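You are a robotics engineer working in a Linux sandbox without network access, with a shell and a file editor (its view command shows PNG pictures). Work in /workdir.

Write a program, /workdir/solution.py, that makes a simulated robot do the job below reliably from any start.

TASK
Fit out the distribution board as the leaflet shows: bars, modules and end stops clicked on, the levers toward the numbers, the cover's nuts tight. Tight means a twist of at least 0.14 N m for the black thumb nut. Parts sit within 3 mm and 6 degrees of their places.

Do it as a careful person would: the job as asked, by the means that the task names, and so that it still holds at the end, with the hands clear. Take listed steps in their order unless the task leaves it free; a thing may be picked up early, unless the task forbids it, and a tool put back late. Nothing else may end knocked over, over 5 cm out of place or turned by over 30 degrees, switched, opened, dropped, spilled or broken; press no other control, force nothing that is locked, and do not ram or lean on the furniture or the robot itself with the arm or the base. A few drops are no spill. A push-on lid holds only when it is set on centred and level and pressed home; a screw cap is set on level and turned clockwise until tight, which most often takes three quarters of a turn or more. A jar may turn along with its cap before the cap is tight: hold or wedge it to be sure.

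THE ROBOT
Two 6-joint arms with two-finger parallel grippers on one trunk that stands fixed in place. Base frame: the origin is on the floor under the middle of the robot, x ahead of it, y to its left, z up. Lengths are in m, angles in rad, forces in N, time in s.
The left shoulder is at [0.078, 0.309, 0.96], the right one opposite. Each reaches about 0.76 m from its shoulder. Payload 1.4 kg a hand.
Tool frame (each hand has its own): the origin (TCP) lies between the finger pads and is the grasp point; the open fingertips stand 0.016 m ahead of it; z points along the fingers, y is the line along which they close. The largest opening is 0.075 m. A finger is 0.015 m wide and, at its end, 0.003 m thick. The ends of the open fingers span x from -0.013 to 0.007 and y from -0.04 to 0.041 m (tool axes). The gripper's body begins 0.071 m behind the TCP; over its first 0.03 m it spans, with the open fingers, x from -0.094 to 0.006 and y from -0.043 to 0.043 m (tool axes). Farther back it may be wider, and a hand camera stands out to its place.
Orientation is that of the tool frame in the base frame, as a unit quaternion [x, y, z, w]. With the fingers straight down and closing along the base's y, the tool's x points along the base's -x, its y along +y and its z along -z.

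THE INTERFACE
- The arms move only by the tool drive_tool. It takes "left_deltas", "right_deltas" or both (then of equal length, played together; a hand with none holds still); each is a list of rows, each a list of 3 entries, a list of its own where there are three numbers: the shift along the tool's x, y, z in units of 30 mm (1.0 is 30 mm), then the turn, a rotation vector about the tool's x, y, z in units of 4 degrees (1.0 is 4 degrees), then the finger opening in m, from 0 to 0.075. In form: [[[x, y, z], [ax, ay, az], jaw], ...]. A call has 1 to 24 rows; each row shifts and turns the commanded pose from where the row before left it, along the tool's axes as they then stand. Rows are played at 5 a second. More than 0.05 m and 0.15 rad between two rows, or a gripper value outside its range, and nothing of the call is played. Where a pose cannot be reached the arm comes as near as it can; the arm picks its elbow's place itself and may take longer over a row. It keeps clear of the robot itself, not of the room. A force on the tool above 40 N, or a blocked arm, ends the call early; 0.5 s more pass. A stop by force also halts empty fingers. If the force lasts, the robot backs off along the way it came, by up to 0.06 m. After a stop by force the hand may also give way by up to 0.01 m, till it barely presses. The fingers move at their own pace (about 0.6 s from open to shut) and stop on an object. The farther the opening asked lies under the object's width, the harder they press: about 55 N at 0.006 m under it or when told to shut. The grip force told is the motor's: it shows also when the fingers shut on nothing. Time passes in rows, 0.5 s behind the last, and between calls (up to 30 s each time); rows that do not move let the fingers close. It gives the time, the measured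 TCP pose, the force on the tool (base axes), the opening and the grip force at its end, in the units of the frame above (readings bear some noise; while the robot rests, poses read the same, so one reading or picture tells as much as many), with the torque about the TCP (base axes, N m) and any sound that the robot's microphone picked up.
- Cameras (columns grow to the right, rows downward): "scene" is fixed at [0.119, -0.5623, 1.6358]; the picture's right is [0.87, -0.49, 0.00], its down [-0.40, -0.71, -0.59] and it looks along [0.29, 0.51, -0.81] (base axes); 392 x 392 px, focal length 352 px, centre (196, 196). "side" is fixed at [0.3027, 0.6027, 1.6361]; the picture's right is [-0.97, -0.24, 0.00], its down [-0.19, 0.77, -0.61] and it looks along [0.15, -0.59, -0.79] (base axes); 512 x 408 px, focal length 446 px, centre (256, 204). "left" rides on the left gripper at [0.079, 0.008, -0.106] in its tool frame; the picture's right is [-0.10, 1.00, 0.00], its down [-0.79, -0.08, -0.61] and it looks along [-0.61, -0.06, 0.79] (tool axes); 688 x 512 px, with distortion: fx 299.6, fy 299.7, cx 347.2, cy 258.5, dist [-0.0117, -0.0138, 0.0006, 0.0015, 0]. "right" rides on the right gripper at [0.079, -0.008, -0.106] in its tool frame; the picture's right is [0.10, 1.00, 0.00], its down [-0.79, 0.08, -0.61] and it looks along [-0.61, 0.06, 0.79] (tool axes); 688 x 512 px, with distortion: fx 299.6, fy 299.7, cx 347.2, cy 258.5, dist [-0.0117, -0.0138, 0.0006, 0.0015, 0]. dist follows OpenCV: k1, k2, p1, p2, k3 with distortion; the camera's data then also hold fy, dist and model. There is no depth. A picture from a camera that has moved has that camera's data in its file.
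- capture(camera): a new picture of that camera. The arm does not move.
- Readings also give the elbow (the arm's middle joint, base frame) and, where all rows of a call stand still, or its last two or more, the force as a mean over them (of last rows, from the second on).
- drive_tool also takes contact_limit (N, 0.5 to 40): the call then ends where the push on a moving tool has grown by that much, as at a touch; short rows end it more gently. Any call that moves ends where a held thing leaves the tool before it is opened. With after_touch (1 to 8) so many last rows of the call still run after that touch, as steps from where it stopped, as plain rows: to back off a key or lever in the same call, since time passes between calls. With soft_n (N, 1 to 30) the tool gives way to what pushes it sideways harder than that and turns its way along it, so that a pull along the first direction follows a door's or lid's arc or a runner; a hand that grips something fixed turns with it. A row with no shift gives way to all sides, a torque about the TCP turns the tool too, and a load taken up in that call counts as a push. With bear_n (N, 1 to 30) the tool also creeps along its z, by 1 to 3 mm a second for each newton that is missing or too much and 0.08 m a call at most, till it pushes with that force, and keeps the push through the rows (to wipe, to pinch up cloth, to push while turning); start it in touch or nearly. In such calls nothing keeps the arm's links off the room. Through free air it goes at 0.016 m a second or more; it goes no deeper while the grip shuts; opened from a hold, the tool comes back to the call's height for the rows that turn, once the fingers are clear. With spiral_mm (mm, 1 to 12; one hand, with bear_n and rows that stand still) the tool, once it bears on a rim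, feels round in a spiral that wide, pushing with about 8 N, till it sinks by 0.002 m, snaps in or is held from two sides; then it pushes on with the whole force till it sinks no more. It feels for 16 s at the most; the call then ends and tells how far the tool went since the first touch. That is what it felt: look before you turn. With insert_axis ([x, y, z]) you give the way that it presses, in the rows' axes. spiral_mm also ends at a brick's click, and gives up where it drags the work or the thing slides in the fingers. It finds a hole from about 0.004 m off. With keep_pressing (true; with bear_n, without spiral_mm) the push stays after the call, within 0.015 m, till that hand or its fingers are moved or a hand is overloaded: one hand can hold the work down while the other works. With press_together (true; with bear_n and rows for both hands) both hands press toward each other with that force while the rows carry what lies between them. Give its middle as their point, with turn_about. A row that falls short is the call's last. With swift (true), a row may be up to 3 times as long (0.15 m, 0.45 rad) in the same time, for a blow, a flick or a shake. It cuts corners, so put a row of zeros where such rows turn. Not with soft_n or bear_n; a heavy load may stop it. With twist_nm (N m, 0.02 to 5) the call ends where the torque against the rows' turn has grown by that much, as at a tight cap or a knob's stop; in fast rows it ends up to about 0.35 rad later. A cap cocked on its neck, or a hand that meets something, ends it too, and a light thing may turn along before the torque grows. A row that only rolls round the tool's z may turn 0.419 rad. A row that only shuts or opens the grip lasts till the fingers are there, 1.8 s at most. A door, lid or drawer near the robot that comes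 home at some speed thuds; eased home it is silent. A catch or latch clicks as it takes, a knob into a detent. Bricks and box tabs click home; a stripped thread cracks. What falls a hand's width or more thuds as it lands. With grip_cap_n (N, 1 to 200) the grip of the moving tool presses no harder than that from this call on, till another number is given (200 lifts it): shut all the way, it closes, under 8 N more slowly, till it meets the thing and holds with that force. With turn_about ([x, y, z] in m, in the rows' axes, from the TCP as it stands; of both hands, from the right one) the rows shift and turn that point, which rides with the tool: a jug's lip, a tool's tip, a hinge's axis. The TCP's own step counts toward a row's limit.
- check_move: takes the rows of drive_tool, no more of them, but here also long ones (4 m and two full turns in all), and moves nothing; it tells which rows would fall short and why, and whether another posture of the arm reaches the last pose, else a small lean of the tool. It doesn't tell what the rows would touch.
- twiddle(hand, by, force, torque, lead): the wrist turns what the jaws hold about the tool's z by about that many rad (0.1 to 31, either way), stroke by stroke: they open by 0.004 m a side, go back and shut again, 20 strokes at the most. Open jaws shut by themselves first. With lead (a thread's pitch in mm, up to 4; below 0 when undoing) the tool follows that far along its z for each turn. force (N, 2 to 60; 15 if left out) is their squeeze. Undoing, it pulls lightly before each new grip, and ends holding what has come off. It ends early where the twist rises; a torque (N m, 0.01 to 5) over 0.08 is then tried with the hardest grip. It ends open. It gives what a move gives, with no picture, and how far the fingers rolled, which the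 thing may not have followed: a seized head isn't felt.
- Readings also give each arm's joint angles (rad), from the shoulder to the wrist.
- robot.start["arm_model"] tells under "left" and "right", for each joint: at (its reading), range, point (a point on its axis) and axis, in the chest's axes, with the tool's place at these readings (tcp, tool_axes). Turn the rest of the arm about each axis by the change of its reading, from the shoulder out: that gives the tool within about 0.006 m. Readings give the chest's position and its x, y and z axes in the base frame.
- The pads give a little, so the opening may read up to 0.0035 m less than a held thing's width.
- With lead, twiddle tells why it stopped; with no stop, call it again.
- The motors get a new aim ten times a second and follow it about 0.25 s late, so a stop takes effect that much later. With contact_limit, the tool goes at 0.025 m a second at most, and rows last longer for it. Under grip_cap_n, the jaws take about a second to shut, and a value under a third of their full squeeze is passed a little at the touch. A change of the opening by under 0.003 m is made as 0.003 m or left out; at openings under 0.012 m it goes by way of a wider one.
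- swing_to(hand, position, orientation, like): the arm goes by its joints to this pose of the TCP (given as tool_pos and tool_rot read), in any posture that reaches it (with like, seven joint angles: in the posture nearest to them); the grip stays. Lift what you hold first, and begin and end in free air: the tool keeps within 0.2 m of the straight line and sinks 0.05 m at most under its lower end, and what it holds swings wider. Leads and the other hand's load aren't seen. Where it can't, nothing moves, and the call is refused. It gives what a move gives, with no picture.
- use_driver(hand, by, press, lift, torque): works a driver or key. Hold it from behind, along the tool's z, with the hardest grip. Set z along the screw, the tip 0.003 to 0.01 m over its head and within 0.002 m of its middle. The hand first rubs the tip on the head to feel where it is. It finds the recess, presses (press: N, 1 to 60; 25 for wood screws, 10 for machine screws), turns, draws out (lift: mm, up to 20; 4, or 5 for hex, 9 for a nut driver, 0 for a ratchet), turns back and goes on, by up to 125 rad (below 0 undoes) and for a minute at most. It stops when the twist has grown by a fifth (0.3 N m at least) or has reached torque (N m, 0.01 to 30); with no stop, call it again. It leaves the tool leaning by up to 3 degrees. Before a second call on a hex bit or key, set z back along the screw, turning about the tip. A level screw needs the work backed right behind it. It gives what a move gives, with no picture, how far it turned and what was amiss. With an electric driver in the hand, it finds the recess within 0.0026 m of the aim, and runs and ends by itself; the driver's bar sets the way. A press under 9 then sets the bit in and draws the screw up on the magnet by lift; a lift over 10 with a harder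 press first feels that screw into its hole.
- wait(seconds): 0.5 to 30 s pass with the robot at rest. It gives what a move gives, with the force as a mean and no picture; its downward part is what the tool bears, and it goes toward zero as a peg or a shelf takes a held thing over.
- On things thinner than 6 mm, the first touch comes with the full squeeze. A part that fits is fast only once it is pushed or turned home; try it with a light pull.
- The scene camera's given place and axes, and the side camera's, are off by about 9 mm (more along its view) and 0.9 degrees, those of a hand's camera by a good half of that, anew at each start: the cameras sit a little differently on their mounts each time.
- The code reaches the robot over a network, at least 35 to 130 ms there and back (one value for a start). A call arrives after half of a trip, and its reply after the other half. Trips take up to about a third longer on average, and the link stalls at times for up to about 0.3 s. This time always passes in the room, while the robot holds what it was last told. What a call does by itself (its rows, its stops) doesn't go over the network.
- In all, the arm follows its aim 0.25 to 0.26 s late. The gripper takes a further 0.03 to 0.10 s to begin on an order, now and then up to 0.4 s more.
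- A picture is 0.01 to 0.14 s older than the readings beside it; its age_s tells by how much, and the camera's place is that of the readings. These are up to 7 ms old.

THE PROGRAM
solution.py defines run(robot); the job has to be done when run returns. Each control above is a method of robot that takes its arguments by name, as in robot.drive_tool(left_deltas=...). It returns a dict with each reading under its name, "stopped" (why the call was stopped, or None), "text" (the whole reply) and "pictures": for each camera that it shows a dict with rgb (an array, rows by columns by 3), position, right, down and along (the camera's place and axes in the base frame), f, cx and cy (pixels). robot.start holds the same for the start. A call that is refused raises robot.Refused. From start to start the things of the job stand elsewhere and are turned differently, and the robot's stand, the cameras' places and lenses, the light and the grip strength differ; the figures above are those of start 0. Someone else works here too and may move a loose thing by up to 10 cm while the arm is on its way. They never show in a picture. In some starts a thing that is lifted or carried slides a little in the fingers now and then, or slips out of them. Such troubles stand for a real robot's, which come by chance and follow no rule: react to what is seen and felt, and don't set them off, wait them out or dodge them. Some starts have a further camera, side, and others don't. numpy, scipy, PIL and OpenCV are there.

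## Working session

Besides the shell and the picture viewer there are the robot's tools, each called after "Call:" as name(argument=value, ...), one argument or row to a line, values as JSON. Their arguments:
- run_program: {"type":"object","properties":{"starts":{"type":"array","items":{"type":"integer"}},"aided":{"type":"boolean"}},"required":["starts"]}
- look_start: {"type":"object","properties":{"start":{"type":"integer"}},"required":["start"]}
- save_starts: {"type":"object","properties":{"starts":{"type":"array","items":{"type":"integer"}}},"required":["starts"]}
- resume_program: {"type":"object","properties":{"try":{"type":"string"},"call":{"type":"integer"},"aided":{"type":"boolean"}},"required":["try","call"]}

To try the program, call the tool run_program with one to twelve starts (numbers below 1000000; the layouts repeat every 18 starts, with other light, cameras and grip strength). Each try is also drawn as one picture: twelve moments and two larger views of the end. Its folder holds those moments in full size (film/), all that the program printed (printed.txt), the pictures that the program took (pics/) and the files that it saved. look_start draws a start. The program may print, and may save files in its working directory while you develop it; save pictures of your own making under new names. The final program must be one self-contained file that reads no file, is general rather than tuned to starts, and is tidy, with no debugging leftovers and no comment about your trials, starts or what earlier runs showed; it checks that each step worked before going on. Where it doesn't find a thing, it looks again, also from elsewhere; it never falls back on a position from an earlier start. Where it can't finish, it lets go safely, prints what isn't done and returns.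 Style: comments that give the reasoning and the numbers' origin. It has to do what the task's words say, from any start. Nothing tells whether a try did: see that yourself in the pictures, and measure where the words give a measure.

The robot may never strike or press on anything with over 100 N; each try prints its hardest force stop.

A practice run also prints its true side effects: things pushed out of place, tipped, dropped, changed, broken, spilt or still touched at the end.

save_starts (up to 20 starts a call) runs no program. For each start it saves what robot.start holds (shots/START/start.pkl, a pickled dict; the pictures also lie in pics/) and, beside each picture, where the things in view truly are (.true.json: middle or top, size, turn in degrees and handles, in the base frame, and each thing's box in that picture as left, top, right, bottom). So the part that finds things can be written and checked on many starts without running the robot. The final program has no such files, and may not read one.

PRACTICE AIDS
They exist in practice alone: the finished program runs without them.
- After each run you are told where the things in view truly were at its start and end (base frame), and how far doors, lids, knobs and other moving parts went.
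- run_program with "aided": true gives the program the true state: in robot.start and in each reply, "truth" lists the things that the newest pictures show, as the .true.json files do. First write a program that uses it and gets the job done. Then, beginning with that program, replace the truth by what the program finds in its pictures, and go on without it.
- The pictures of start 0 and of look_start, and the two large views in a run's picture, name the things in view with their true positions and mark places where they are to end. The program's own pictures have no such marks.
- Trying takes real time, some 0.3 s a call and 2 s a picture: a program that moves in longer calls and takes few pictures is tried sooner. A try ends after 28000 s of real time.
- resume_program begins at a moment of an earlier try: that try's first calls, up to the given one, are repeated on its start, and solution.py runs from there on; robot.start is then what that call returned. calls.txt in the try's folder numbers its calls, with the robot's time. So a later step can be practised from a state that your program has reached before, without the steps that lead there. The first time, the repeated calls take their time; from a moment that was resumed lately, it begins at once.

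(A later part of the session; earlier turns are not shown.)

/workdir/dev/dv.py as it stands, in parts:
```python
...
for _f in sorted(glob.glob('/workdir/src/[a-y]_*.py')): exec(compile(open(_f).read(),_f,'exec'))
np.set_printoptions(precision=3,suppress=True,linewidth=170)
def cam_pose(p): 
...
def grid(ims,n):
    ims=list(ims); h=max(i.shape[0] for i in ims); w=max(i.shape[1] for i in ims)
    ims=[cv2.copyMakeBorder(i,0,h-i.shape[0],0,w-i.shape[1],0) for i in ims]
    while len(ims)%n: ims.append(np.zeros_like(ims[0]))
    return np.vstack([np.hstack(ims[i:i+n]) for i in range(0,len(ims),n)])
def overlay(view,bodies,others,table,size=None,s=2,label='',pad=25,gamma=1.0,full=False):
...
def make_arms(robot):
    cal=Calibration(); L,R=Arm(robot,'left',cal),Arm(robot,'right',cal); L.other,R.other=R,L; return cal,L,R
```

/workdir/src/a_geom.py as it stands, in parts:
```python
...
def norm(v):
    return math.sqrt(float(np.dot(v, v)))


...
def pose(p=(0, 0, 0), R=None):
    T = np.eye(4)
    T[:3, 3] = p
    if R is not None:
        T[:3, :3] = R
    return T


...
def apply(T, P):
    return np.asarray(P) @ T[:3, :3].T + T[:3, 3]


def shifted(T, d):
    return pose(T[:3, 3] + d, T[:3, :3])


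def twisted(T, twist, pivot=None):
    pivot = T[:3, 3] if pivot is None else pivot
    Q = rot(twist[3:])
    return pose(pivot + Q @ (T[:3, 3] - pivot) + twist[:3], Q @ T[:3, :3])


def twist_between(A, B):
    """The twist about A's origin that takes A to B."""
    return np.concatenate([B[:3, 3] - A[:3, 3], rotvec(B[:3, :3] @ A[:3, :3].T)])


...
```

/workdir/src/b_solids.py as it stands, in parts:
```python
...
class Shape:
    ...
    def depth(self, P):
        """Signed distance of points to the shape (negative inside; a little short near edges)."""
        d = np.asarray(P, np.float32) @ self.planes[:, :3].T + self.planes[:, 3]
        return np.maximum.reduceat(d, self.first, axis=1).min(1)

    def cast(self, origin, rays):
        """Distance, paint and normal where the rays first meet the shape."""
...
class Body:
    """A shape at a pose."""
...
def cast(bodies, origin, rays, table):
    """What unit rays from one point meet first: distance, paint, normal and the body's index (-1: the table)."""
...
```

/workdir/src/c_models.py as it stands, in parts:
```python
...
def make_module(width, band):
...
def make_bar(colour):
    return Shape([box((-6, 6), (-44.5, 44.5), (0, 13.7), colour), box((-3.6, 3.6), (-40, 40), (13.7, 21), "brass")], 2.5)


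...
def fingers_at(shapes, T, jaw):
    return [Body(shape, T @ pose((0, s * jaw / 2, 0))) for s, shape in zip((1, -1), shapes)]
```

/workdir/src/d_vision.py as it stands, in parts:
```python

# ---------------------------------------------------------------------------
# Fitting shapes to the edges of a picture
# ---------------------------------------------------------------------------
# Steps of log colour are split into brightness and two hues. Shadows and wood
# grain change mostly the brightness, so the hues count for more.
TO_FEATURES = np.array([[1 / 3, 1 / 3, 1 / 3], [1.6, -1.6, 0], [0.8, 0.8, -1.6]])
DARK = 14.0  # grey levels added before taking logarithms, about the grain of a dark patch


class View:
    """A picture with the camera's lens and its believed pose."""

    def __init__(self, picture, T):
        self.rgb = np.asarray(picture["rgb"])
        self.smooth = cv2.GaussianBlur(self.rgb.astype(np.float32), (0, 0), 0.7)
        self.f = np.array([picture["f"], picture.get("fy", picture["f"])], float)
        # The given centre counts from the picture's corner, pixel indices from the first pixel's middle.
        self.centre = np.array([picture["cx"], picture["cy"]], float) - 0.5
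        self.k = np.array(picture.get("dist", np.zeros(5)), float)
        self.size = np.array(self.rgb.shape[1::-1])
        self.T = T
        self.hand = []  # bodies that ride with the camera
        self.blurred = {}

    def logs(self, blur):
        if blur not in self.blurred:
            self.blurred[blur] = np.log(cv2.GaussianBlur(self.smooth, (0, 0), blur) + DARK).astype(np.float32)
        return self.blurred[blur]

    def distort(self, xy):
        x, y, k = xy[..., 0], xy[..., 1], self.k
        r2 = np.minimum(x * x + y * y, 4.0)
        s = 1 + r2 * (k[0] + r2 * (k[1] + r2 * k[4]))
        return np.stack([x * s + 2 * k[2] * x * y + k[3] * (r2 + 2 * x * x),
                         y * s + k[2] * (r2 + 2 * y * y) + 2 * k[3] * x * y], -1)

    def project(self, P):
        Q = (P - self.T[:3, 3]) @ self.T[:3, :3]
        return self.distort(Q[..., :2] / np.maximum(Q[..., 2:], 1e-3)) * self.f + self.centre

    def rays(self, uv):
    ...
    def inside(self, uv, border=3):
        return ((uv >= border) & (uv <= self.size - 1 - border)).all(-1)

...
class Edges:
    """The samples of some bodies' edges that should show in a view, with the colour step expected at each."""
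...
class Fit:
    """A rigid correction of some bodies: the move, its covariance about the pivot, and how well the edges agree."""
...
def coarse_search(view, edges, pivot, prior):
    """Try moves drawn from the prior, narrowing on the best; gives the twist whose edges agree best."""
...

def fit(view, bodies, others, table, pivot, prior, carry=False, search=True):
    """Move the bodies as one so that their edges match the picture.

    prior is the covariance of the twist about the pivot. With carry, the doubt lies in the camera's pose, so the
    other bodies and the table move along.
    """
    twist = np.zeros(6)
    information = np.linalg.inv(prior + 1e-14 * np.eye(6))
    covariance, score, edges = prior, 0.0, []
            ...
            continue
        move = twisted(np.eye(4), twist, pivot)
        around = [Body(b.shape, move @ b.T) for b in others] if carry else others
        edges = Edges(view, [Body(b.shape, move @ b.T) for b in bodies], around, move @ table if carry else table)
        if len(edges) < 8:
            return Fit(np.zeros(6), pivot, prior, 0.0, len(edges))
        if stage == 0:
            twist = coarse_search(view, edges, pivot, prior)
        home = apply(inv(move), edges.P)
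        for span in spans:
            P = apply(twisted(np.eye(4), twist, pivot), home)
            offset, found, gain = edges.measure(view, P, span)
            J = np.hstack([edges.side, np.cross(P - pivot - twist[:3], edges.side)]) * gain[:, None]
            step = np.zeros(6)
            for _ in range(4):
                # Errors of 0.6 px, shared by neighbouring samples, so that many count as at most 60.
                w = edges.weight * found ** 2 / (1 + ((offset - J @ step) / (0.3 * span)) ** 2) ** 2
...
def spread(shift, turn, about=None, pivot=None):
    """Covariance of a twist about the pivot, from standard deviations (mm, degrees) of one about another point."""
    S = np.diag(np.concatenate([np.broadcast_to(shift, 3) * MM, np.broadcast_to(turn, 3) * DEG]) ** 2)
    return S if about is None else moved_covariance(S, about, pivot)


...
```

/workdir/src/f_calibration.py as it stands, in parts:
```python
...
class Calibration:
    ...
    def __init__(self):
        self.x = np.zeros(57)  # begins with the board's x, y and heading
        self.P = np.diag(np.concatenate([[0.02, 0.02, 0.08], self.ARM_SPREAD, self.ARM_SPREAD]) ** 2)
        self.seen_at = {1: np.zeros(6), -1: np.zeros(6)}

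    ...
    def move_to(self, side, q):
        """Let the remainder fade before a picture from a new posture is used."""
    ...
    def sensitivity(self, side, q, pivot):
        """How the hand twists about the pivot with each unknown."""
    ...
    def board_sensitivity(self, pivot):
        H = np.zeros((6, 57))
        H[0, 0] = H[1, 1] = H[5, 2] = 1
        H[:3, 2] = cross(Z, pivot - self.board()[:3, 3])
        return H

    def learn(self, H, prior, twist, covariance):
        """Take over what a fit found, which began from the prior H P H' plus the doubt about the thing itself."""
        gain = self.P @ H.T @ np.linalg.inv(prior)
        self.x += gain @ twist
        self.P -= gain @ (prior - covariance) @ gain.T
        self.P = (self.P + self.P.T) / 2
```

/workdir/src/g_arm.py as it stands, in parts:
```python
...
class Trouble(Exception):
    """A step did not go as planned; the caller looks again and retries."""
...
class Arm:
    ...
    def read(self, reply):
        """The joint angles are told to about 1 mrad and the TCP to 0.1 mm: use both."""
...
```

```bash
cd /workdir && python - <<'E'
s=open('src/d_vision.py').read()
a=s.index("def fit(view"); b=s.index("        home = apply(inv(move), edges.P)")
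s=s[:a]+'''def fit(view, bodies, others, table, pivot, prior, carry=False, start=None, search=None):
    """Move the bodies as one so that their edges match the picture.

    prior is the covariance of the twist about the pivot. The search begins at the twist `start` and is as wide as the
    covariance `search`, if these are given. With carry, the doubt lies in the camera's pose, so the other bodies and
    the table move along.
    """
    twist = np.zeros(6) if start is None else start
    information = np.linalg.inv(prior + 1e-14 * np.eye(6))
    covariance, score, edges = prior, 0.0, []
    for stage, spans in enumerate(((), (5, 3.5), (2.5, 2, 2))):
        move = twisted(np.eye(4), twist, pivot)
        around = [Body(b.shape, move @ b.T) for b in others] if carry else others
        edges = Edges(view, [Body(b.shape, move @ b.T) for b in bodies], around, move @ table if carry else table)
        if len(edges) < 8:
            return Fit(np.zeros(6), pivot, prior, 0.0, len(edges))
        if stage == 0:
            twist = twist + coarse_search(view, edges, pivot + twist[:3], prior if search is None else search)
'''+s[b:]
s+='''

# ---------------------------------------------------------------------------
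# Colours
# ---------------------------------------------------------------------------
# Each family: its paints, and the mean and spread of log(red/green), log(green/blue) and log brightness,
# once the picture is balanced on the wood.
FAMILIES = {
    "wood": (("wood", "stand"), (0.28, 0.45, 4.75), (0.06, 0.09, 0.4)),
    "white": (("plastic", "paper", "rail", "steel"), (0.04, 0.06, 5.3), (0.06, 0.09, 0.36)),
    "grey": (("grey", "tab", "rib", "slot"), (0.0, -0.01, 4.55), (0.06, 0.08, 0.27)),
    "black": (("black", "finger"), (0.03, 0.03, 3.65), (0.13, 0.15, 0.36)),
    "red": (("red", "orange"), (1.1, 0.12, 4.4), (0.4, 0.17, 0.5)),
    "yellow": (("yellow", "brass"), (0.2, 1.0, 4.7), (0.1, 0.27, 0.5)),
    "blue": (("blue",), (-0.45, -0.55, 4.6), (0.2, 0.22, 0.5)),
    "green": (("green",), (-0.75, 0.55, 4.5), (0.3, 0.2, 0.5)),
    "copper": (("copper",), (0.66, 0.72, 4.35), (0.15, 0.22, 0.45)),
}
FAMILY = np.array([next((k for k, f in enumerate(FAMILIES.values()) if paint in f[0]), -1) for paint in COLOURS])
WOOD = 0


def colour_chances(view):
    """For each family, a picture of how likely (0 to 255) each pixel belongs to it."""
    if view.chances is None:
        logs = np.log(view.smooth + 6)
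        look = np.dstack([logs[..., 0] - logs[..., 1], logs[..., 1] - logs[..., 2], logs.mean(2)])
        _, wood, width = FAMILIES["wood"]
        few = look[::4, ::4].reshape(-1, 3)
        few = few[(np.abs(few - wood) < 3 * np.array(width)).all(1)]
        if len(few) > 300:
            look += (wood - np.median(few, 0)).astype(np.float32)
        chances = np.array([(1 + (((look - np.float32(mean)) / np.float32(width)) ** 2).sum(2) / 8) ** -5.5
                            for _, mean, width in FAMILIES.values()])
        view.chances = (255 * chances / (chances.sum(0) + 2e-3)).astype(np.uint8)
    return view.chances


def colour_match(view, body, others):
    """How well the colours in the body's outline agree with its paints (0 to 1), and how much of it shows (0 to 1)."""
    uv = view.project(apply(body.T, body.shape.corners))
    low, high = np.maximum(uv.min(0), -200), np.minimum(uv.max(0), view.size + 200)
    step = max(1.0, math.sqrt(max(np.prod(high - low), 1) / 1200))
    uv = np.mgrid[low[0]:high[0]:step, low[1]:high[1]:step].reshape(2, -1).T
    if len(uv) == 0 or (body.middle() - view.T[:3, 3]) @ view.T[:3, 2] < 0.02:
        return 0.0, 0.0
    rays = view.rays(uv)
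    alone = cast([body], view.T[:3, 3], rays, TABLE)[3] == 0
    uv, rays = uv[alone & view.inside(uv)], rays[alone & view.inside(uv)]
    _, paint, _, owner = cast([body] + list(others) + view.hand, view.T[:3, 3], rays, TABLE)
    uv, family = np.round(uv[owner == 0]).astype(int), FAMILY[paint[owner == 0]]
    if len(uv) == 0:
        return 0.0, 0.0
    # A small patch of colour tells as much as a larger white face: weigh each family by the root of its area.
    weight = 1 / np.sqrt(np.bincount(family)[family])
    return float(colour_chances(view)[family, uv[:, 1], uv[:, 0]] @ weight / weight.sum() / 255), len(uv) / alone.sum()
'''
s=s.replace("        self.blurred = {}\n","        self.blurred, self.chances = {}, None\n")
open('src/d_vision.py','w').write(s)
E
cat > src/h_things.py <<'E'


# ---------------------------------------------------------------------------
# Kinds of things, and finding them on the table
# ---------------------------------------------------------------------------
HALF_TURN = pose(R=rz(math.pi))
UPRIGHT, ON_FLANK, ON_FACE = [np.eye(3)], [rx(90 * DEG), rx(-90 * DEG)], [ry(90 * DEG), ry(-90 * DEG)]


class Kind:
    """A shape, the ways in which it comes to lie, and the turns that leave it the same."""

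    def __init__(self, name, shape, rests, same=()):
        self.name, self.shape = name, shape
        self.same = [np.eye(4)] + list(same)
        self.rests = [self.resting(R) for R in rests]

    def resting(self, R):
        """Its pose when it lies in this way on the plane z = 0, with its middle over the origin."""
        middle = R @ self.shape.middle
        return pose((-middle[0], -middle[1], -(self.shape.corners @ R[2]).min()), R)


def on_table(x, y, angle):
    return pose((x, y, TABLE_Z), rz(angle))


KINDS = {kind.name: kind for kind in (
    [Kind("base", BASE, UPRIGHT), Kind("cover", COVER, UPRIGHT, [HALF_TURN])]
    + [Kind(band + " breaker", make_module(18, band), UPRIGHT + ON_FLANK) for band in ("yellow", "blue", "red", "green")]
    + [Kind(band + " bar", make_bar(band), UPRIGHT + ON_FACE[:1], [HALF_TURN]) for band in ("blue", "green")]
    + [Kind("main switch", make_module(36, "red"), UPRIGHT + ON_FLANK),
       Kind("leakage breaker", make_module(36, "black"), UPRIGHT + ON_FLANK),
       Kind("blank module", make_module(18, None), UPRIGHT + ON_FLANK[:1], [HALF_TURN]),
       Kind("busbar", BUSBAR, UPRIGHT + ON_FACE[:1], [HALF_TURN]),
       Kind("end stop", STOP, UPRIGHT + ON_FLANK[:1], [HALF_TURN]),
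       Kind("cable entry", ENTRY, UPRIGHT + ON_FACE[:1], [HALF_TURN]),
       Kind("thumb nut", NUT, UPRIGHT), Kind("busbar stand", REST, UPRIGHT, [HALF_TURN])])}


class Thing(Body):
    def __init__(self, kind, T):
        super().__init__(kind.shape, T)
        self.kind = kind
        self.fitted = False


class TableMap:
    """The colours that some views show at each place and height over the table."""

    CELL = 2 * MM

    def __init__(self, views, low=(0.24, -0.64), high=(0.88, 0.64)):
        self.views, self.low, self.layers = views, np.array(low), {}
        self.places = np.moveaxis(np.mgrid[low[0]:high[0]:self.CELL, low[1]:high[1]:self.CELL], 0, -1)
        self.free = [self.uncovered(view) for view in views]

    @staticmethod
    def uncovered(view):
        """A picture that is 1 where the hands do not block the view."""
        coarse = np.mgrid[3:view.size[1]:8, 3:view.size[0]:8][::-1]
        owner = cast(view.hand, view.T[:3, 3], view.rays(coarse.reshape(2, -1).T), shifted(TABLE, -9 * Z))[3]
        free = cv2.erode((owner < 0).reshape(coarse.shape[1:]).astype(np.uint8), np.ones((3, 3), np.uint8))
        return cv2.resize(free, tuple(view.size.tolist()), interpolation=cv2.INTER_NEAREST)

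    def layer(self, level):
        """The mean chance of each family at a height of so many cells. Wood counts if any view shows it."""
        if level not in self.layers:
            shape = self.places.shape[:2]
            P = np.dstack([self.places[::4, ::4] + 1.5 * self.CELL, np.full(self.places[::4, ::4].shape[:2], TABLE_Z + level * self.CELL)])
            total, weights = np.zeros((len(FAMILIES),) + shape, np.float32), np.full(shape, 1e-3, np.float32)
            for view, free in zip(self.views, self.free):
                ray = P - view.T[:3, 3]
                reach = np.linalg.norm(ray, axis=2)
                # Near and steep views are sharper and less often blocked.
                weight = (ray[..., 2] / reach) ** 2 * (0.3 / reach) * (ray @ view.T[:3, 2] > 0.5 * reach)
                fine = cv2.resize(np.dstack([view.project(P), weight]).astype(np.float32), None, fx=4, fy=4)[:shape[0], :shape[1]]
                uv = np.ascontiguousarray(fine[..., :2])
                weight = fine[..., 2] * cv2.remap(free, uv, None, cv2.INTER_NEAREST)
                for k, chance in enumerate(colour_chances(view)):
                    seen = cv2.remap(chance, uv, None, cv2.INTER_LINEAR)
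                    total[k] = np.maximum(total[k], seen * (weight > 0.05)) if k == WOOD else total[k] + seen * weight
                weights += weight
            total[1:] /= weights
            self.layers[level] = total.astype(np.uint8)
        return self.layers[level]

    def candidates(self, kind, rest, count, taken=(), angles=None):
        """The likeliest poses of a thing that lies in a given way: its top's colours, with wood all round."""
        body = Body(kind.shape, rest)
        corners = apply(rest, kind.shape.corners)
        half = corners.max(0)[:2]
        step = max(1.5 * MM, math.sqrt(4 * half[0] * half[1] / 400))
        xs, ys = (np.arange(-(h // step + 0.5), h // step + 1) * step for h in half + 5 * MM)
        xy = np.stack(np.meshgrid(xs, ys), -1).reshape(-1, 2)
        eye = 20 * Z
        rays = np.column_stack([xy, np.zeros(len(xy))]) - eye
        rays /= np.linalg.norm(rays, axis=1, keepdims=True)
        dist, paint, _, owner = cast([body], eye, rays, np.eye(4))
        level = np.round((eye[2] + dist * rays[:, 2]) / self.CELL).astype(int)
        family = FAMILY[paint]
        gap = kind.shape.depth(apply(inv(rest), np.column_stack([xy, np.full(len(xy), corners[:, 2].mean())])))
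        use = np.where(owner == 0, True, gap > 2.5 * MM)
        xy, level, family = xy[use], level[use], family[use]
        # Few heights, and at most 40 samples of a family, keep the search quick.
        for value in np.unique(level):
            if (level == value).sum() < 4:
                family[level == value] = -1
        rng = np.random.default_rng(0)
        groups = [rng.permutation(np.nonzero(family == f)[0]) for f in np.unique(family[family >= 0])]
        weight = np.concatenate([np.full(len(g[:40]), len(g) ** 0.3 / len(g[:40])) for g in groups])
        use = np.concatenate([g[:40] for g in groups])
        xy, level, family, weight = xy[use], level[use], family[use], weight / weight.sum()
        maps = [self.layer(n)[f] for n, f in zip(level, family)]

        # Only places near enough of its most telling colour, and outside the things found so far, are tried.
        key = max(set(family) - {WOOD} or {WOOD}, key=lambda f: (f > 3, (family == f).sum()))
        mine = np.nonzero(family == key)[0]
        near = int(np.linalg.norm(xy[mine].mean(0)) / self.CELL) + 2
        likely = cv2.blur(self.layer(int(np.median(level[mine])))[key], (3, 3)) > 60
        likely = cv2.dilate(likely.astype(np.uint8), np.ones((2 * near + 1,) * 2, np.uint8))
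        for thing in taken:
            outline = cv2.convexHull(((apply(thing.T, thing.shape.corners)[:, 1::-1] - self.low[::-1]) / self.CELL).astype(np.int32))
            cv2.fillConvexPoly(likely, outline, 0)
        stride = 1 if kind.shape.radius < 0.025 else 2 if kind.shape.radius < 0.1 else 3
        cells = np.argwhere(likely[::stride, ::stride]) * stride
        if angles is None:
            angles = np.arange(0, 2 * math.pi, min(15 * DEG, 6 * MM / norm(half))) if kind.shape is not NUT else [0.0]
        best, best_angle = np.zeros(len(cells)), np.zeros(len(cells))
        rows, columns = likely.shape
        for angle in angles:
            shifts = np.round(xy @ rz(angle)[:2, :2].T / self.CELL).astype(int) @ (columns, 1)
            flat = cells @ (columns, 1)
            score = sum(w * m.take(flat + s, mode="clip") for w, m, s in zip(np.float32(weight / 255), maps, shifts))
            best_angle[score > best] = angle
            best = np.maximum(best, score)
        found = []
        while len(found) < count and len(best) and best.max() > 0.25:
            k = best.argmax()
            found.append((best[k], on_table(*self.places[tuple(cells[k])], best_angle[k]) @ rest))
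            best[np.linalg.norm(cells - cells[k], axis=1) * self.CELL < 0.02] = 0
        return found
E
cat > src/i_scene.py <<'E'


# ---------------------------------------------------------------------------
# What is known of the scene, and how pictures improve it
# ---------------------------------------------------------------------------
def calibrate_camera(arm, shots):
    """Where the camera truly sits on the hand, from the outlines of the fingers at some openings."""
    along, pivot = arm.mount[:3, 2], arm.mount[:3, 3]
    doubt = spread(4.5, 0.4)
    doubt[:3, :3] += np.outer(along, along) * (6 * MM) ** 2
    backdrop, T = pose((0, 0, 0.6), DOWN), arm.mount
    for _ in range(2):
        T, covariance, scores = pose(T[:3, 3], arm.mount[:3, :3]), doubt, []
        for picture, jaw in shots:
            found = fit(View(picture, T), fingers_at(FINGERS, np.eye(4), jaw), [Body(PALMS[arm.side], np.eye(4))],
                        backdrop, pivot, covariance + spread(0.1, 0.01))
            T, covariance = inv(found.move) @ T, found.covariance
            scores.append(found.score)
    if np.median(scores) < 0.5:
        raise Trouble("the %s camera does not show its fingers clearly" % arm.name)
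    arm.mount = T


class Scene:
    def __init__(self, calibration, arms):
        self.calibration, self.arms = calibration, arms
        self.base = Thing(KINDS["base"], calibration.board())
        self.things = []

    def view(self, arm, picture=None):
        """A new picture of a hand's camera."""
        view = View(picture or arm.picture(), None)
        view.arm, view.q, view.jaw = arm, arm.q, arm.width
        view.other_q, view.other_jaw = arm.other.q, arm.other.width
        self.place_camera(view)
        return view

    def place_camera(self, view):
        arm = view.arm
        tool, other = self.calibration.tool(arm.side, view.q), self.calibration.tool(-arm.side, view.other_q)
        view.T = tool @ arm.mount
        view.hand = (fingers_at(FINGER_MASKS, tool, view.jaw) + fingers_at(FINGER_MASKS, other, view.other_jaw)
                     + [Body(PALMS[arm.side], tool), Body(PALMS[-arm.side], other)])

    def anchor(self, view, start=None, search=None, learn=True):
        """Learn the arm's errors and the board's place from the base and the parts fitted to it."""
        calibration, pivot = self.calibration, self.base.T[:3, 3]
        calibration.move_to(view.arm.side, view.q)
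        self.place_camera(view)
        H = calibration.board_sensitivity(pivot) - calibration.sensitivity(view.arm.side, view.q, pivot)
        prior = H @ calibration.P @ H.T + spread(0.1, 0.02)
        board = [self.base] + [t for t in self.things if t.fitted]
        found = fit(view, board, [t for t in self.things if not t.fitted], TABLE, pivot, prior, True, start, search)
        if learn and found.score > 0.4 and found.count > 60:
            calibration.learn(H, prior, found.twist, found.covariance)
            move = calibration.board() @ inv(self.base.T)
            for thing in board:
                thing.T = move @ thing.T
            self.place_camera(view)
        return found

    def find_base(self, views):
        """Search one arm's views for the base, which tells that arm's errors roughly."""
        kind = KINDS["base"]
        for view in views:
            self.place_camera(view)
            guesses = TableMap([view]).candidates(kind, kind.rests[0], 4, angles=np.arange(-24, 25, 3) * DEG)
            starts = [twist_between(self.base.T, T) for _, T in guesses]
            fits = [self.anchor(view, start, spread((8, 8, 10), 2), False) for start in starts]
            best = max(fits, key=lambda f: f.score * (f.count > 200), default=None)
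            if best and best.score > 0.45 and best.count > 200:
                self.anchor(view, best.twist, spread(0.5, 0.1))
                return True
        return False
E
cat > dev/replay.py <<'E'
exec(open('/workdir/dev/dv.py').read())
class Stub: pass
def load(s):
    log=pickle.load(open(sorted(glob.glob(f'/workdir/runs/01[123]_start{s}/log.pkl'))[-1],'rb'))
    robot=Stub(); robot.start=pickle.load(open(f'/workdir/shots/{s}/start.pkl','rb'))
    cal,L,R=make_arms(robot); cal.x[0]=0.5; cal.P[:3,:3]=np.diag([.05,.1,.15])**2
    sc=Scene(cal,(L,R)); views=[]
    for e in log: e['pic']['rgb']=cv2.imdecode(e['pic']['png'],1)
    for a in(L,R): calibrate_camera(a,[(e['pic'],e['w']) for e in log if e['h']==a.name][:3])
    sv=[e for e in log if e['tag']=='survey']
    for l,r in zip(sv[::2],sv[1::2]):
        L.q,L.width,R.q,R.width=l['q'],l['w'],r['q'],r['w']
        views+=[sc.view(L,l['pic']),sc.view(R,r['pic'])]
    return sc,views
E
cat > tmp/t.py <<'E'
exec(open('dev/replay.py').read())
for s in map(int,sys.argv[1:]):
    t=time.time(); sc,views=load(s); P0=sc.calibration.P.copy()
    ok=[sc.find_base(views[k::2]) for k in(0,1)]; print(s,ok,sc.calibration.x[:3],'%.1f'%(time.time()-t))
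    for rnd in range(2):
        if rnd: sc.calibration.P=P0*0.05
        fs=[sc.anchor(v) for v in views]
        print(' ',' '.join('%.2f/%d/%.1f'%(f.score,f.count,norm(f.twist[:3])*1e3) for f in fs))
    print('  ',sc.calibration.x[:3],'%.1f'%(time.time()-t))
E
python tmp/t.py 0 1 2 3 4 5 6 7 8 9
```

```text
0 [True, True] [ 0.484 -0.042 -0.024] 1.9
  0.81/450/4.3 0.73/450/1.5 0.00/0/0.0 0.00/3/0.0 0.72/288/19.4 0.78/251/7.5 0.86/450/6.5 0.80/450/3.1 0.87/450/5.6 0.82/450/8.4 0.66/232/4.2 0.82/450/5.3
  0.82/450/2.5 0.76/450/1.5 0.00/0/0.0 0.00/7/0.0 0.83/283/3.7 0.79/253/1.5 0.88/450/1.7 0.80/450/0.6 0.87/450/1.4 0.82/450/1.9 0.67/232/0.7 0.82/450/0.7
   [ 0.486 -0.024  0.034] 3.5
1 [True, True] [ 0.488 -0.088 -0.004] 1.7
  0.77/450/1.7 0.81/450/0.4 0.00/0/0.0 0.70/25/2.3 0.78/35/9.6 0.87/187/3.2 0.84/450/3.5 0.85/450/1.6 0.81/450/4.9 0.88/450/2.6 0.53/50/3.5 0.85/450/2.2
  0.81/450/1.1 0.80/450/0.9 0.00/0/0.0 0.73/31/1.4 0.77/33/6.0 0.86/195/0.8 0.85/450/1.5 0.86/450/1.2 0.81/450/0.9 0.88/450/0.8 0.53/49/3.0 0.85/450/1.0
   [ 0.486 -0.097 -0.013] 3.3
2 [True, True] [ 0.479 -0.041  0.006] 1.8
  0.74/450/1.0 0.80/450/0.2 0.00/0/0.0 0.00/5/0.0 0.82/217/4.6 0.89/139/6.2 0.81/450/1.6 0.86/450/2.8 0.84/450/3.2 0.88/450/3.1 0.75/440/2.4 0.85/450/3.6
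  0.74/450/0.8 0.80/450/1.1 0.00/0/0.0 0.00/5/0.0 0.82/216/0.6 0.87/146/1.6 0.82/450/1.6 0.87/450/1.6 0.85/450/0.8 0.88/450/1.5 0.76/440/0.7 0.85/450/1.7
   [ 0.479 -0.043 -0.014] 3.5
3 [True, True] [ 0.542 -0.139 -0.   ] 3.6
  0.74/450/11.1 0.79/450/4.6 0.00/0/0.0 0.81/120/7.9 0.48/450/19.6 0.86/450/2.8 0.80/450/4.7 0.81/450/1.5 0.16/450/2.2 0.87/380/2.1 0.00/0/0.0 0.85/450/4.0
  0.78/450/4.0 0.79/450/3.1 0.00/0/0.0 0.82/126/0.6 0.48/450/5.5 0.86/450/1.0 0.80/450/2.1 0.81/450/1.0 0.16/450/2.6 0.86/371/0.2 0.00/0/0.0 0.85/450/1.1
   [ 0.546 -0.111  0.062] 5.2
4 [True, True] [ 0.482 -0.095  0.013] 1.7
  0.77/450/4.8 0.78/450/0.9 0.00/0/0.0 0.45/56/8.9 0.50/435/18.0 0.91/222/4.7 0.81/450/3.4 0.85/450/2.5 0.73/450/12.2 0.86/450/6.5 0.59/181/6.6 0.86/450/5.4
  0.79/450/1.0 0.79/450/1.0 0.00/0/0.0 0.82/64/0.6 0.91/445/8.1 0.91/220/0.9 0.79/450/3.8 0.87/450/1.4 0.78/450/3.6 0.86/450/1.3 0.59/185/1.6 0.87/450/0.3
   [ 0.48  -0.069  0.051] 3.4
5 [True, True] [ 0.475 -0.039  0.007] 1.8
  0.82/450/0.7 0.72/450/0.3 0.00/0/0.0 0.00/0/0.0 0.83/366/11.2 0.88/157/6.7 0.89/450/1.5 0.81/450/2.2 0.89/450/4.2 0.84/450/1.9 0.74/450/1.4 0.79/450/0.8
  0.81/450/0.7 0.72/450/1.2 0.00/0/0.0 0.00/0/0.0 0.83/366/1.2 0.87/160/1.2 0.88/450/1.0 0.81/450/1.6 0.89/450/1.6 0.83/450/1.1 0.73/450/0.8 0.79/450/0.8
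   [ 0.475 -0.042  0.   ] 3.5
6 [True, True] [0.484 0.012 0.003] 1.8
  0.78/450/0.4 0.67/450/0.2 0.00/0/0.0 0.00/0/0.0 0.92/170/0.7 0.83/255/5.6 0.82/450/1.2 0.80/450/2.4 0.77/450/1.4 0.81/450/4.8 0.68/450/2.7 0.58/450/4.2
  0.79/450/0.7 0.67/450/1.5 0.00/0/0.0 0.00/0/0.0 0.92/171/0.8 0.84/256/1.2 0.82/450/0.8 0.80/450/1.6 0.78/450/0.5 0.81/450/1.6 0.69/450/1.3 0.57/450/1.5
   [ 0.483  0.009 -0.007] 3.5
7 [True, True] [ 0.474 -0.045 -0.011] 1.5
  0.80/450/2.3 0.81/450/0.7 0.00/0/0.0 0.00/0/0.0 0.84/316/10.6 0.86/275/7.9 0.86/450/3.3 0.86/450/5.2 0.88/450/3.7 0.87/450/4.6 0.72/407/2.6 0.83/450/4.4
  0.80/450/2.4 0.82/450/1.5 0.00/0/0.0 0.00/0/0.0 0.84/311/2.4 0.86/282/0.7 0.86/450/2.7 0.87/450/1.3 0.88/450/2.6 0.87/450/0.9 0.73/407/0.5 0.84/450/1.0
   [ 0.472 -0.029  0.023] 3.2
8 [True, True] [ 0.477 -0.04  -0.003] 1.7
  0.77/450/1.9 0.79/450/0.4 0.00/0/0.0 0.00/0/0.0 0.82/219/5.1 0.85/237/8.6 0.82/450/3.7 0.81/450/2.9 0.82/450/2.6 0.83/450/4.6 0.73/289/3.0 0.80/450/4.2
  0.79/450/1.7 0.79/450/1.5 0.00/0/0.0 0.00/0/0.0 0.83/215/1.7 0.83/244/1.5 0.82/450/1.9 0.81/450/1.4 0.82/450/1.5 0.82/450/1.3 0.73/289/0.5 0.79/450/1.0
   [ 0.476 -0.027  0.026] 3.4
9 [True, True] [ 0.479 -0.038  0.008] 1.7
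  0.72/450/1.1 0.82/450/0.1 0.00/0/0.0 0.00/0/0.0 0.80/173/7.0 0.88/141/2.1 0.81/450/2.3 0.87/450/1.7 0.86/450/4.3 0.89/450/3.0 0.74/419/2.1 0.88/450/1.3
  0.72/450/1.4 0.82/450/0.9 0.00/0/0.0 0.00/0/0.0 0.80/173/1.1 0.89/146/0.7 0.80/450/2.1 0.87/450/1.2 0.86/450/1.8 0.90/450/1.6 0.73/419/0.8 0.88/450/0.7
   [ 0.477 -0.043 -0.009] 3.3
```

```bash
cd /workdir && python - <<'E'
s=open('src/f_calibration.py').read()
s=s.replace('''        self.x = np.zeros(57)  # begins with the board's x, y and heading
        self.P = np.diag(np.concatenate([[0.02, 0.02, 0.08], self.ARM_SPREAD, self.ARM_SPREAD]) ** 2)
''','''        # The state begins with the board's x, y and heading: somewhere in front of the robot, facing it.
        self.x = np.concatenate([[0.5], np.zeros(56)])
        self.P = np.diag(np.concatenate([[0.08, 0.15, 0.2], self.ARM_SPREAD, self.ARM_SPREAD]) ** 2)
        self.first_x, self.first_P = self.x.copy(), self.P.copy()
''')
s+='''
    def refit(self, sightings):
        """Begin afresh from sightings of the board: (side, motor angles, its pose in the tool frame, covariance).

        While the errors are still degrees, the filter's straight-line updates mislead it; solving for all at once does not.
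        """
        remainders = np.r_[24:30, 51:57]
        self.x[remainders] = 0
        for _ in range(4):
            A = np.linalg.inv(self.first_P)
            b = A @ (self.first_x - self.x)
            pivot = self.board()[:3, 3]
            for side, q, seen, covariance in sightings:
                self.seen_at[side] = q
                H = self.board_sensitivity(pivot) - self.sensitivity(side, q, pivot)
                local = H[:, remainders]
                W = np.linalg.inv(covariance + local @ self.first_P[np.ix_(remainders, remainders)] @ local.T)
                H[:, remainders] = 0
                miss = twist_between(self.board(), self.tool(side, q) @ seen)
                A, b = A + H.T @ W @ H, b + H.T @ W @ miss
            self.P = np.linalg.inv(A)
            self.x += self.P @ b

    def fix_board(self):
        """From now on places count from where the board is believed to stand; the doubt passes to the arms."""
        self.P -= self.P[:, :3] @ np.linalg.solve(self.P[:3, :3], self.P[:3])
'''
open('src/f_calibration.py','w').write(s)
s=open('src/i_scene.py').read()
s=s[:s.index("    def anchor(self")]+'''    def board_parts(self):
        return [self.base] + [thing for thing in self.things if thing.fitted]

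    def follow_board(self):
        move = self.calibration.board() @ inv(self.base.T)
        for thing in self.board_parts():
            thing.T = move @ thing.T

    def anchor(self, view):
        """Learn the arm's errors and the board's place from the base and the parts fitted to it."""
        calibration, pivot = self.calibration, self.base.T[:3, 3]
        calibration.move_to(view.arm.side, view.q)
        self.place_camera(view)
        H = calibration.board_sensitivity(pivot) - calibration.sensitivity(view.arm.side, view.q, pivot)
        prior = H @ calibration.P @ H.T + spread(0.1, 0.02)
        found = fit(view, self.board_parts(), [t for t in self.things if not t.fitted], TABLE, pivot, prior, True)
        if found.score > 0.45 and found.count > 60:
            calibration.learn(H, prior, found.twist, found.covariance)
            self.follow_board()
            self.place_camera(view)
        return found

    def sight_base(self, view, guesses, doubt):
        """The best fit of the base from some guesses of its pose, as a sighting for the calibration; or None."""
        fits = [(fit(view, [Body(BASE, T)], [], TABLE, T[:3, 3], spread(20, 5), True, search=doubt), T) for T in guesses]
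        fits = [(found.score, found, T) for found, T in fits if found.count > 120 and found.score > 0.52]
        if fits:
            _, found, T = max(fits, key=lambda entry: entry[0])
            return view.arm.side, view.q, view.arm.mount @ inv(view.T) @ found.move @ T, found.covariance
        return None

    def calibrate(self, views):
        """Find the base in the survey's views, and from that the errors of both arms."""
        kind, sightings = KINDS["base"], {}
        for view in views:
            self.place_camera(view)
            if any(seen.arm is view.arm for seen in sightings):
                # The slots in the rail repeat every 18 mm, so a fit can catch one slot off.
                guesses = [self.base.T @ pose((0, dy * MM, 0)) for dy in (0, 18, -18)]
            else:
                guesses = [T for _, T in TableMap([view]).candidates(kind, kind.rests[0], 4, angles=np.arange(-24, 25, 3) * DEG)]
            sighting = self.sight_base(view, guesses, spread((8, 8, 10), 1.5))
            if sighting:
                sightings[view] = sighting
                self.calibration.refit(sightings.values())
                self.follow_board()
        if len({view.arm for view in sightings}) < 2:
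            raise Trouble("the base is not seen by both hands")
        for view in views:
            self.place_camera(view)
        again = [self.sight_base(view, [self.base.T], spread(3, 0.5)) for view in views]
        self.calibration.refit([sighting for sighting in again if sighting])
        self.follow_board()
        self.calibration.fix_board()
'''
open('src/i_scene.py','w').write(s)
s=open('dev/replay.py').read()
s=s.replace("; cal.x[0]=0.5; cal.P[:3,:3]=np.diag([.05,.1,.15])**2","")
s=s.replace("    return sc,views","    order=[0,3,4,2,5,1]; views=[views[2*k+j] for k in order for j in(0,1)]\n    return sc,views")
open('dev/replay.py','w').write(s)
E
cat > tmp/t.py <<'E'
exec(open('dev/replay.py').read())
for s in map(int,sys.argv[1:]):
    t=time.time(); sc,views=load(s); sc.calibrate(views); print(s,sc.calibration.x[:3],'%.1f'%(time.time()-t))
    out=[]
    for v in views:
        sc.place_camera(v); f=fit(v,[sc.base],[],TABLE,sc.base.T[:3,3],spread(3,.5),True); out.append('%.2f/%d/%.1f'%(f.score,f.count,norm(f.twist[:3])*1e3))
    print('  ',*out)
    if s<3: print(sc.calibration.x[3:24],'\n',sc.calibration.x[30:51])
E
python tmp/t.py 0 1 2 3 4 5 6 7 8 9
```

```text
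0 [ 0.485 -0.047 -0.017] 5.8
   0.82/450/1.3 0.76/450/1.3 0.88/450/0.8 0.82/450/0.6 0.88/450/0.5 0.82/450/0.7 0.84/287/0.6 0.79/254/0.5 0.68/233/0.8 0.82/450/0.3 0.00/0/0.0 0.00/5/0.0
[ 0.03   0.007  0.002 -0.036  0.04  -0.031  0.008  0.03   0.053 -0.001 -0.001  0.001  0.003 -0.012 -0.004 -0.001  0.    -0.    -0.002  0.001  0.002] 
 [-0.01   0.011 -0.     0.009 -0.007 -0.061  0.01   0.038  0.075  0.001  0.001  0.003 -0.002 -0.009 -0.001 -0.001 -0.    -0.    -0.002  0.    -0.005]
1 [ 0.489 -0.092 -0.009] 5.2
   0.82/450/1.1 0.81/450/0.7 0.86/450/0.9 0.86/450/0.6 0.81/450/0.1 0.89/450/0.4 0.77/34/4.5 0.86/196/0.8 0.52/50/2.2 0.84/450/0.6 0.00/0/0.0 0.69/27/3.2
[ 0.012  0.012 -0.016 -0.021  0.023  0.025  0.001 -0.008  0.009 -0.     0.     0.     0.005 -0.001 -0.001  0.     0.001 -0.    -0.003 -0.003 -0.004] 
 [-0.006 -0.004  0.005 -0.024 -0.003  0.015  0.021  0.028  0.047  0.    -0.     0.001  0.001 -0.009 -0.001 -0.001  0.     0.     0.    -0.     0.001]
2 [ 0.48  -0.037 -0.   ] 5.7
   0.74/450/0.9 0.80/450/1.2 0.81/450/1.0 0.87/450/0.7 0.84/450/0.6 0.88/450/0.6 0.82/219/0.8 0.86/141/0.6 0.76/442/1.1 0.86/450/1.0 0.00/0/0.0 0.00/5/0.0
[-0.002  0.     0.013 -0.001  0.004  0.018  0.008  0.026  0.041 -0.     0.002  0.002  0.002 -0.007  0.    -0.001  0.    -0.     0.    -0.001 -0.002] 
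 [-0.004  0.01  -0.003  0.015 -0.025  0.08   0.012  0.021  0.049  0.    -0.002  0.001 -0.    -0.007 -0.    -0.001  0.     0.     0.001 -0.001  0.006]
3 [ 0.541 -0.135  0.007] 5.7
   0.80/450/2.5 0.79/450/0.4 0.86/450/1.1 0.82/450/0.5 0.79/450/0.9 0.86/375/0.1 0.87/450/0.9 0.85/450/0.4 0.00/0/0.0 0.85/450/0.6 0.00/0/0.0 0.82/124/0.6
4 [ 0.478 -0.086  0.009] 5.9
   0.78/450/1.3 0.79/450/0.6 0.82/450/1.0 0.87/450/0.8 0.80/450/0.6 0.86/450/0.7 0.91/444/1.0 0.91/231/0.9 0.59/184/0.3 0.86/450/0.3 0.00/0/0.0 0.82/64/0.4
5 [ 0.475 -0.037  0.012] 5.8
   0.81/450/0.8 0.73/450/1.4 0.89/450/0.5 0.81/450/0.8 0.89/450/0.7 0.83/450/0.4 0.83/366/1.2 0.87/162/0.5 0.74/450/1.1 0.79/450/0.7 0.00/0/0.0 0.00/0/0.0
6 [ 0.483  0.011 -0.003] 5.6
   0.79/450/0.6 0.67/450/1.4 0.81/450/0.3 0.79/450/0.6 0.78/450/0.3 0.80/450/0.7 0.92/184/0.1 0.83/264/0.6 0.69/450/0.9 0.58/450/1.3 0.00/0/0.0 0.00/0/0.0
7 [ 0.471 -0.044 -0.014] 5.4
   0.81/450/1.8 0.82/450/0.7 0.87/450/1.4 0.87/450/0.8 0.88/450/1.0 0.87/450/0.5 0.84/314/1.4 0.87/278/0.9 0.74/412/0.7 0.84/450/0.3 0.00/0/0.0 0.00/0/0.0
8 [ 0.476 -0.041 -0.007] 5.6
   0.78/450/1.5 0.79/450/1.6 0.80/450/1.0 0.81/450/0.6 0.82/450/0.6 0.82/450/0.5 0.79/228/0.6 0.85/236/1.0 0.74/290/0.4 0.79/450/0.6 0.00/0/0.0 0.00/0/0.0
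9 [ 0.478 -0.037  0.006] 5.6
   0.72/450/1.5 0.82/450/0.5 0.81/450/1.2 0.87/450/0.6 0.86/450/1.0 0.90/450/0.6 0.80/175/1.0 0.89/146/0.8 0.74/419/1.2 0.88/450/0.6 0.00/0/0.0 0.00/0/0.0
```

```bash
cd /workdir && cat >> src/i_scene.py <<'E'

    def others(self, thing):
        return [other for other in [self.base] + self.things if other is not thing]

    def best_views(self, views, thing, count):
        """The views that show a thing largest and least hidden."""
        others, ranked = self.others(thing), []
        points = apply(thing.T, thing.shape.points[::max(1, len(thing.shape.points) // 25)])
        for view in views:
            rays = points - view.T[:3, 3]
            reach = np.linalg.norm(rays, axis=1)
            rays /= reach[:, None]
            shown = view.inside(view.project(points), 6) & (rays @ view.T[:3, 2] > 0.4)
            if shown.mean() > 0.5:
                shown &= cast(others + view.hand, view.T[:3, 3], rays, TABLE)[0] > reach - 3 * MM
                ranked.append((shown.mean() ** 2 / reach.mean(), view))
        return [view for worth, view in sorted(ranked, key=lambda entry: -entry[0])[:count] if worth > 0.4]

    def try_pose(self, views, kind, T, flat=True):
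        """Refine a guess in the best views. Gives the thing and a score: edges plus colours, 2 at the most."""
        thing = Thing(kind, T)
        views, others = self.best_views(views, thing, 3), self.others(None)
        if not views:
            return thing, 0.0
        turn = min(8.0, 0.35 / kind.shape.radius)
        doubt = spread((4, 4, 0.01), (0.01, 0.01, turn)) if flat else spread(4, (10, 10, turn))
        scores = []
        for view in views:
            pivot = thing.middle()
            prior = doubt + spread(1.2, 0.3)
            found = fit(view, [thing], others, TABLE, pivot, prior)
            colours, shown = colour_match(view, Body(kind.shape, found.move @ thing.T), others)
            scores.append((found.score + colours, shown + 0.05))
            if found.score > 0.4:
                gain = doubt @ np.linalg.inv(prior)
                thing.T = twisted(thing.T, gain @ found.twist, pivot)
                doubt = doubt - gain @ (prior - found.covariance) @ gain.T + spread((0.5, 0.5, 0.01), (0.01, 0.01, 0.5))
        scores, weights = np.transpose(scores)
        return thing, float(scores @ weights / weights.sum())

    def search(self, views, table, kind, count):
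        """Up to so many things of a kind that are not yet known, each with its score."""
        taken = [thing for thing in self.things if thing.kind.name != "busbar stand"] + [self.base] * (kind.name != "busbar")
        guesses = [guess for rest in kind.rests for guess in table.candidates(kind, rest, count + 2, taken)]
        guesses.sort(key=lambda guess: -guess[0])
        tried = [self.try_pose(views, kind, T) for score, T in guesses[:2 * count + 3] if score > 0.6 * guesses[0][0]]
        if DEBUG: print(kind.name, ' | '.join('%.2f %.2f (%.3f %.3f) z%.0f' % (g[0], t[1], *t[0].middle()[:2], t[0].T[2,1]+2*t[0].T[2,0]) for g, t in zip(guesses, tried)))
        found = []
        for thing, score in sorted(tried, key=lambda entry: -entry[1]):
            if score > 0.9 and len(found) < count and all(norm(thing.middle() - other.middle()) > 0.02 for other, _ in found):
                found.append((thing, score))
        return found
E
sed -i 's/^np.set_printoptions/DEBUG=False\nnp.set_printoptions/' dev/dv.py
cat > tmp/t.py <<'E'
exec(open('dev/replay.py').read())
COUNTS={k:1 for k in KINDS if k!='base'}; COUNTS.update({k:2 for k in('blue breaker','red breaker','green breaker','end stop','cable entry','thumb nut')})
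DEBUG=len(sys.argv)==2
for s in map(int,sys.argv[1:]):
    sc,views=load(s); sc.calibrate(views); t=time.time()
    for v in views: sc.place_camera(v); sc.anchor(v)
    tm=TableMap(views); line=[]
    for k,n in COUNTS.items():
        f=sc.search(views,tm,KINDS[k],n); sc.things+=[x for x,_ in f]; line.append(k[:3]+k[-3:]+' '+','.join('%.2f'%x for _,x in f)+('' if len(f)==n else ' MISSING'))
    print(s,'%.0fs'%(time.time()-t),'; '.join(line))
    ims=[overlay(v,sc.things,[sc.base],TABLE,s=1,full=True) for v in [views[k] for k in(0,1,6,7,10,11)]]
    cv2.imwrite(f'tmp/det{s}.png',grid(ims,3))
E
python tmp/t.py 0
```

```text
cover 0.52 1.51 (0.676 -0.044) z-0 | 0.43 0.96 (0.676 -0.060) z-0 | 0.42 0.39 (0.720 -0.310) z0
yellow breaker 0.88 1.42 (0.572 -0.371) z-1 | 0.87 1.43 (0.572 -0.371) z1 | 0.83 1.11 (0.373 0.314) z-1 | 0.83 1.06 (0.375 0.315) z1 | 0.80 0.89 (0.380 0.328) z-1
blue breaker 0.83 1.11 (0.372 0.314) z-1 | 0.83 1.04 (0.375 0.316) z1 | 0.80 0.89 (0.380 0.328) z-1 | 0.79 0.75 (0.356 0.328) z-1 | 0.75 0.61 (0.700 -0.272) z-1 | 0.73 0.85 (0.372 0.336) z1 | 0.70 0.76 (0.368 0.296) z1
red breaker 0.75 0.64 (0.700 -0.272) z-1 | 0.71 0.96 (0.872 -0.332) z-1 | 0.70 0.71 (0.712 -0.264) z1 | 0.70 0.78 (0.716 -0.248) z-1 | 0.69 0.61 (0.696 -0.252) z-1 | 0.66 0.91 (0.732 -0.260) z1 | 0.65 0.55 (0.692 -0.264) z1
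green breaker 0.69 0.58 (0.688 -0.260) z-1 | 0.69 0.64 (0.404 0.336) z-1 | 0.67 0.52 (0.692 -0.280) z-1 | 0.67 0.43 (0.360 0.356) z-1 | 0.64 0.47 (0.424 -0.340) z1 | 0.64 0.60 (0.692 -0.272) z1 | 0.62 0.54 (0.596 -0.300) z1
blue bar 0.66 1.52 (0.533 0.263) z-2 | 0.63 1.08 (0.553 0.264) z-2 | 0.56 1.05 (0.516 0.262) z-2 | 0.42 0.82 (0.536 0.268) z0 | 0.40 0.42 (0.492 0.264) z0
green bar 0.84 1.76 (0.355 -0.227) z-2 | 0.74 1.41 (0.337 -0.221) z-2 | 0.70 1.34 (0.372 -0.233) z-2 | 0.54 0.84 (0.356 -0.232) z0
main switch 0.75 0.58 (0.692 -0.276) z-1 | 0.72 0.52 (0.688 -0.256) z-1 | 0.69 0.12 (0.692 0.104) z-1 | 0.68 0.54 (0.688 -0.260) z1 | 0.63 0.47 (0.692 -0.280) z1
leakage breaker 0.75 0.66 (0.692 -0.276) z-1 | 0.72 0.56 (0.688 -0.256) z-1 | 0.69 0.13 (0.692 0.104) z-1 | 0.68 0.58 (0.688 -0.260) z1 | 0.63 0.48 (0.692 -0.280) z1
blank module 0.69 0.87 (0.868 0.084) z0 | 0.69 1.43 (0.590 -0.289) z-0 | 0.68 0.73 (0.676 -0.264) z0 | 0.66 0.46 (0.416 -0.332) z1 | 0.64 0.79 (0.692 -0.268) z1
busbar 0.54 1.28 (0.315 0.069) z-2 | 0.52 0.70 (0.321 0.034) z-2 | 0.50 0.83 (0.308 0.105) z-2 | 0.44 0.49 (0.316 0.064) z0 | 0.44 0.43 (0.308 0.096) z0
end stop 0.74 1.53 (0.696 0.202) z1 | 0.70 0.70 (0.672 0.208) z0 | 0.62 0.34 (0.672 0.188) z0 | 0.60 1.08 (0.699 0.198) z1 | 0.59 0.97 (0.686 0.212) z-0 | 0.56 0.64 (0.712 0.216) z1 | 0.56 0.58 (0.704 0.184) z1
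cable entry 0.77 1.12 (0.538 0.358) z-2 | 0.74 1.30 (0.538 0.359) z-0 | 0.72 1.37 (0.537 -0.226) z-0 | 0.69 1.04 (0.536 -0.225) z-2 | 0.62 0.57 (0.618 -0.228) z0 | 0.61 0.39 (0.304 0.546) z0 | 0.59 0.57 (0.620 -0.224) z-2
thumb nut 0.71 0.65 (0.542 0.356) z0 | 0.69 1.29 (0.619 -0.225) z0 | 0.62 1.06 (0.382 0.086) z0 | 0.58 0.70 (0.536 -0.229) z0
busbar stand 0.89 1.05 (0.380 -0.024) z0 | 0.89 1.12 (0.384 -0.056) z0 | 0.89 1.01 (0.832 0.340) z0
0 15s covver 1.51; yelker 1.43; bluker 1.11 MISSING; redker 0.96,0.91; greker  MISSING; blubar 1.52; grebar 1.76; maitch  MISSING; leaker  MISSING; blaule 1.43; busbar 1.28; endtop 1.53,0.97; cabtry 1.37,1.30; thunut 1.29,1.06; busand 1.12
```

```bash
cd /workdir && cat > tmp/t2.py <<'E'
exec(open('dev/replay.py').read())
s=int(sys.argv[1]); sc,views=load(s); sc.calibrate(views)
for v in views: sc.place_camera(v); sc.anchor(v)
C=np.array([(60,100,140),(255,255,255),(140,140,140),(255,0,255),(0,0,255),(0,255,255),(255,0,0),(0,255,0),(0,128,255)],'f4')
def col(ch): return np.clip(np.einsum('kij,kc->ijc',ch/255.,C),0,255).astype('u1')
ims=[]
for k in (7,10,11): ims+=[views[k].rgb[::-1,::-1,::-1]]
for k in (7,10,11): ims+=[col(colour_chances(views[k]))[::-1,::-1]]
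tm=TableMap(views)
for l in(3,18,35): 
    m=tm.layer(l).copy(); m[0]=m[0]*(1-m[1:].sum(0)/255).clip(0,1); ims.append(col(m)[::-1,::-1])
cv2.imwrite('tmp/a.png',grid(ims,3)[:1350])
E
python tmp/t2.py 0
```

```text
(no output)
```

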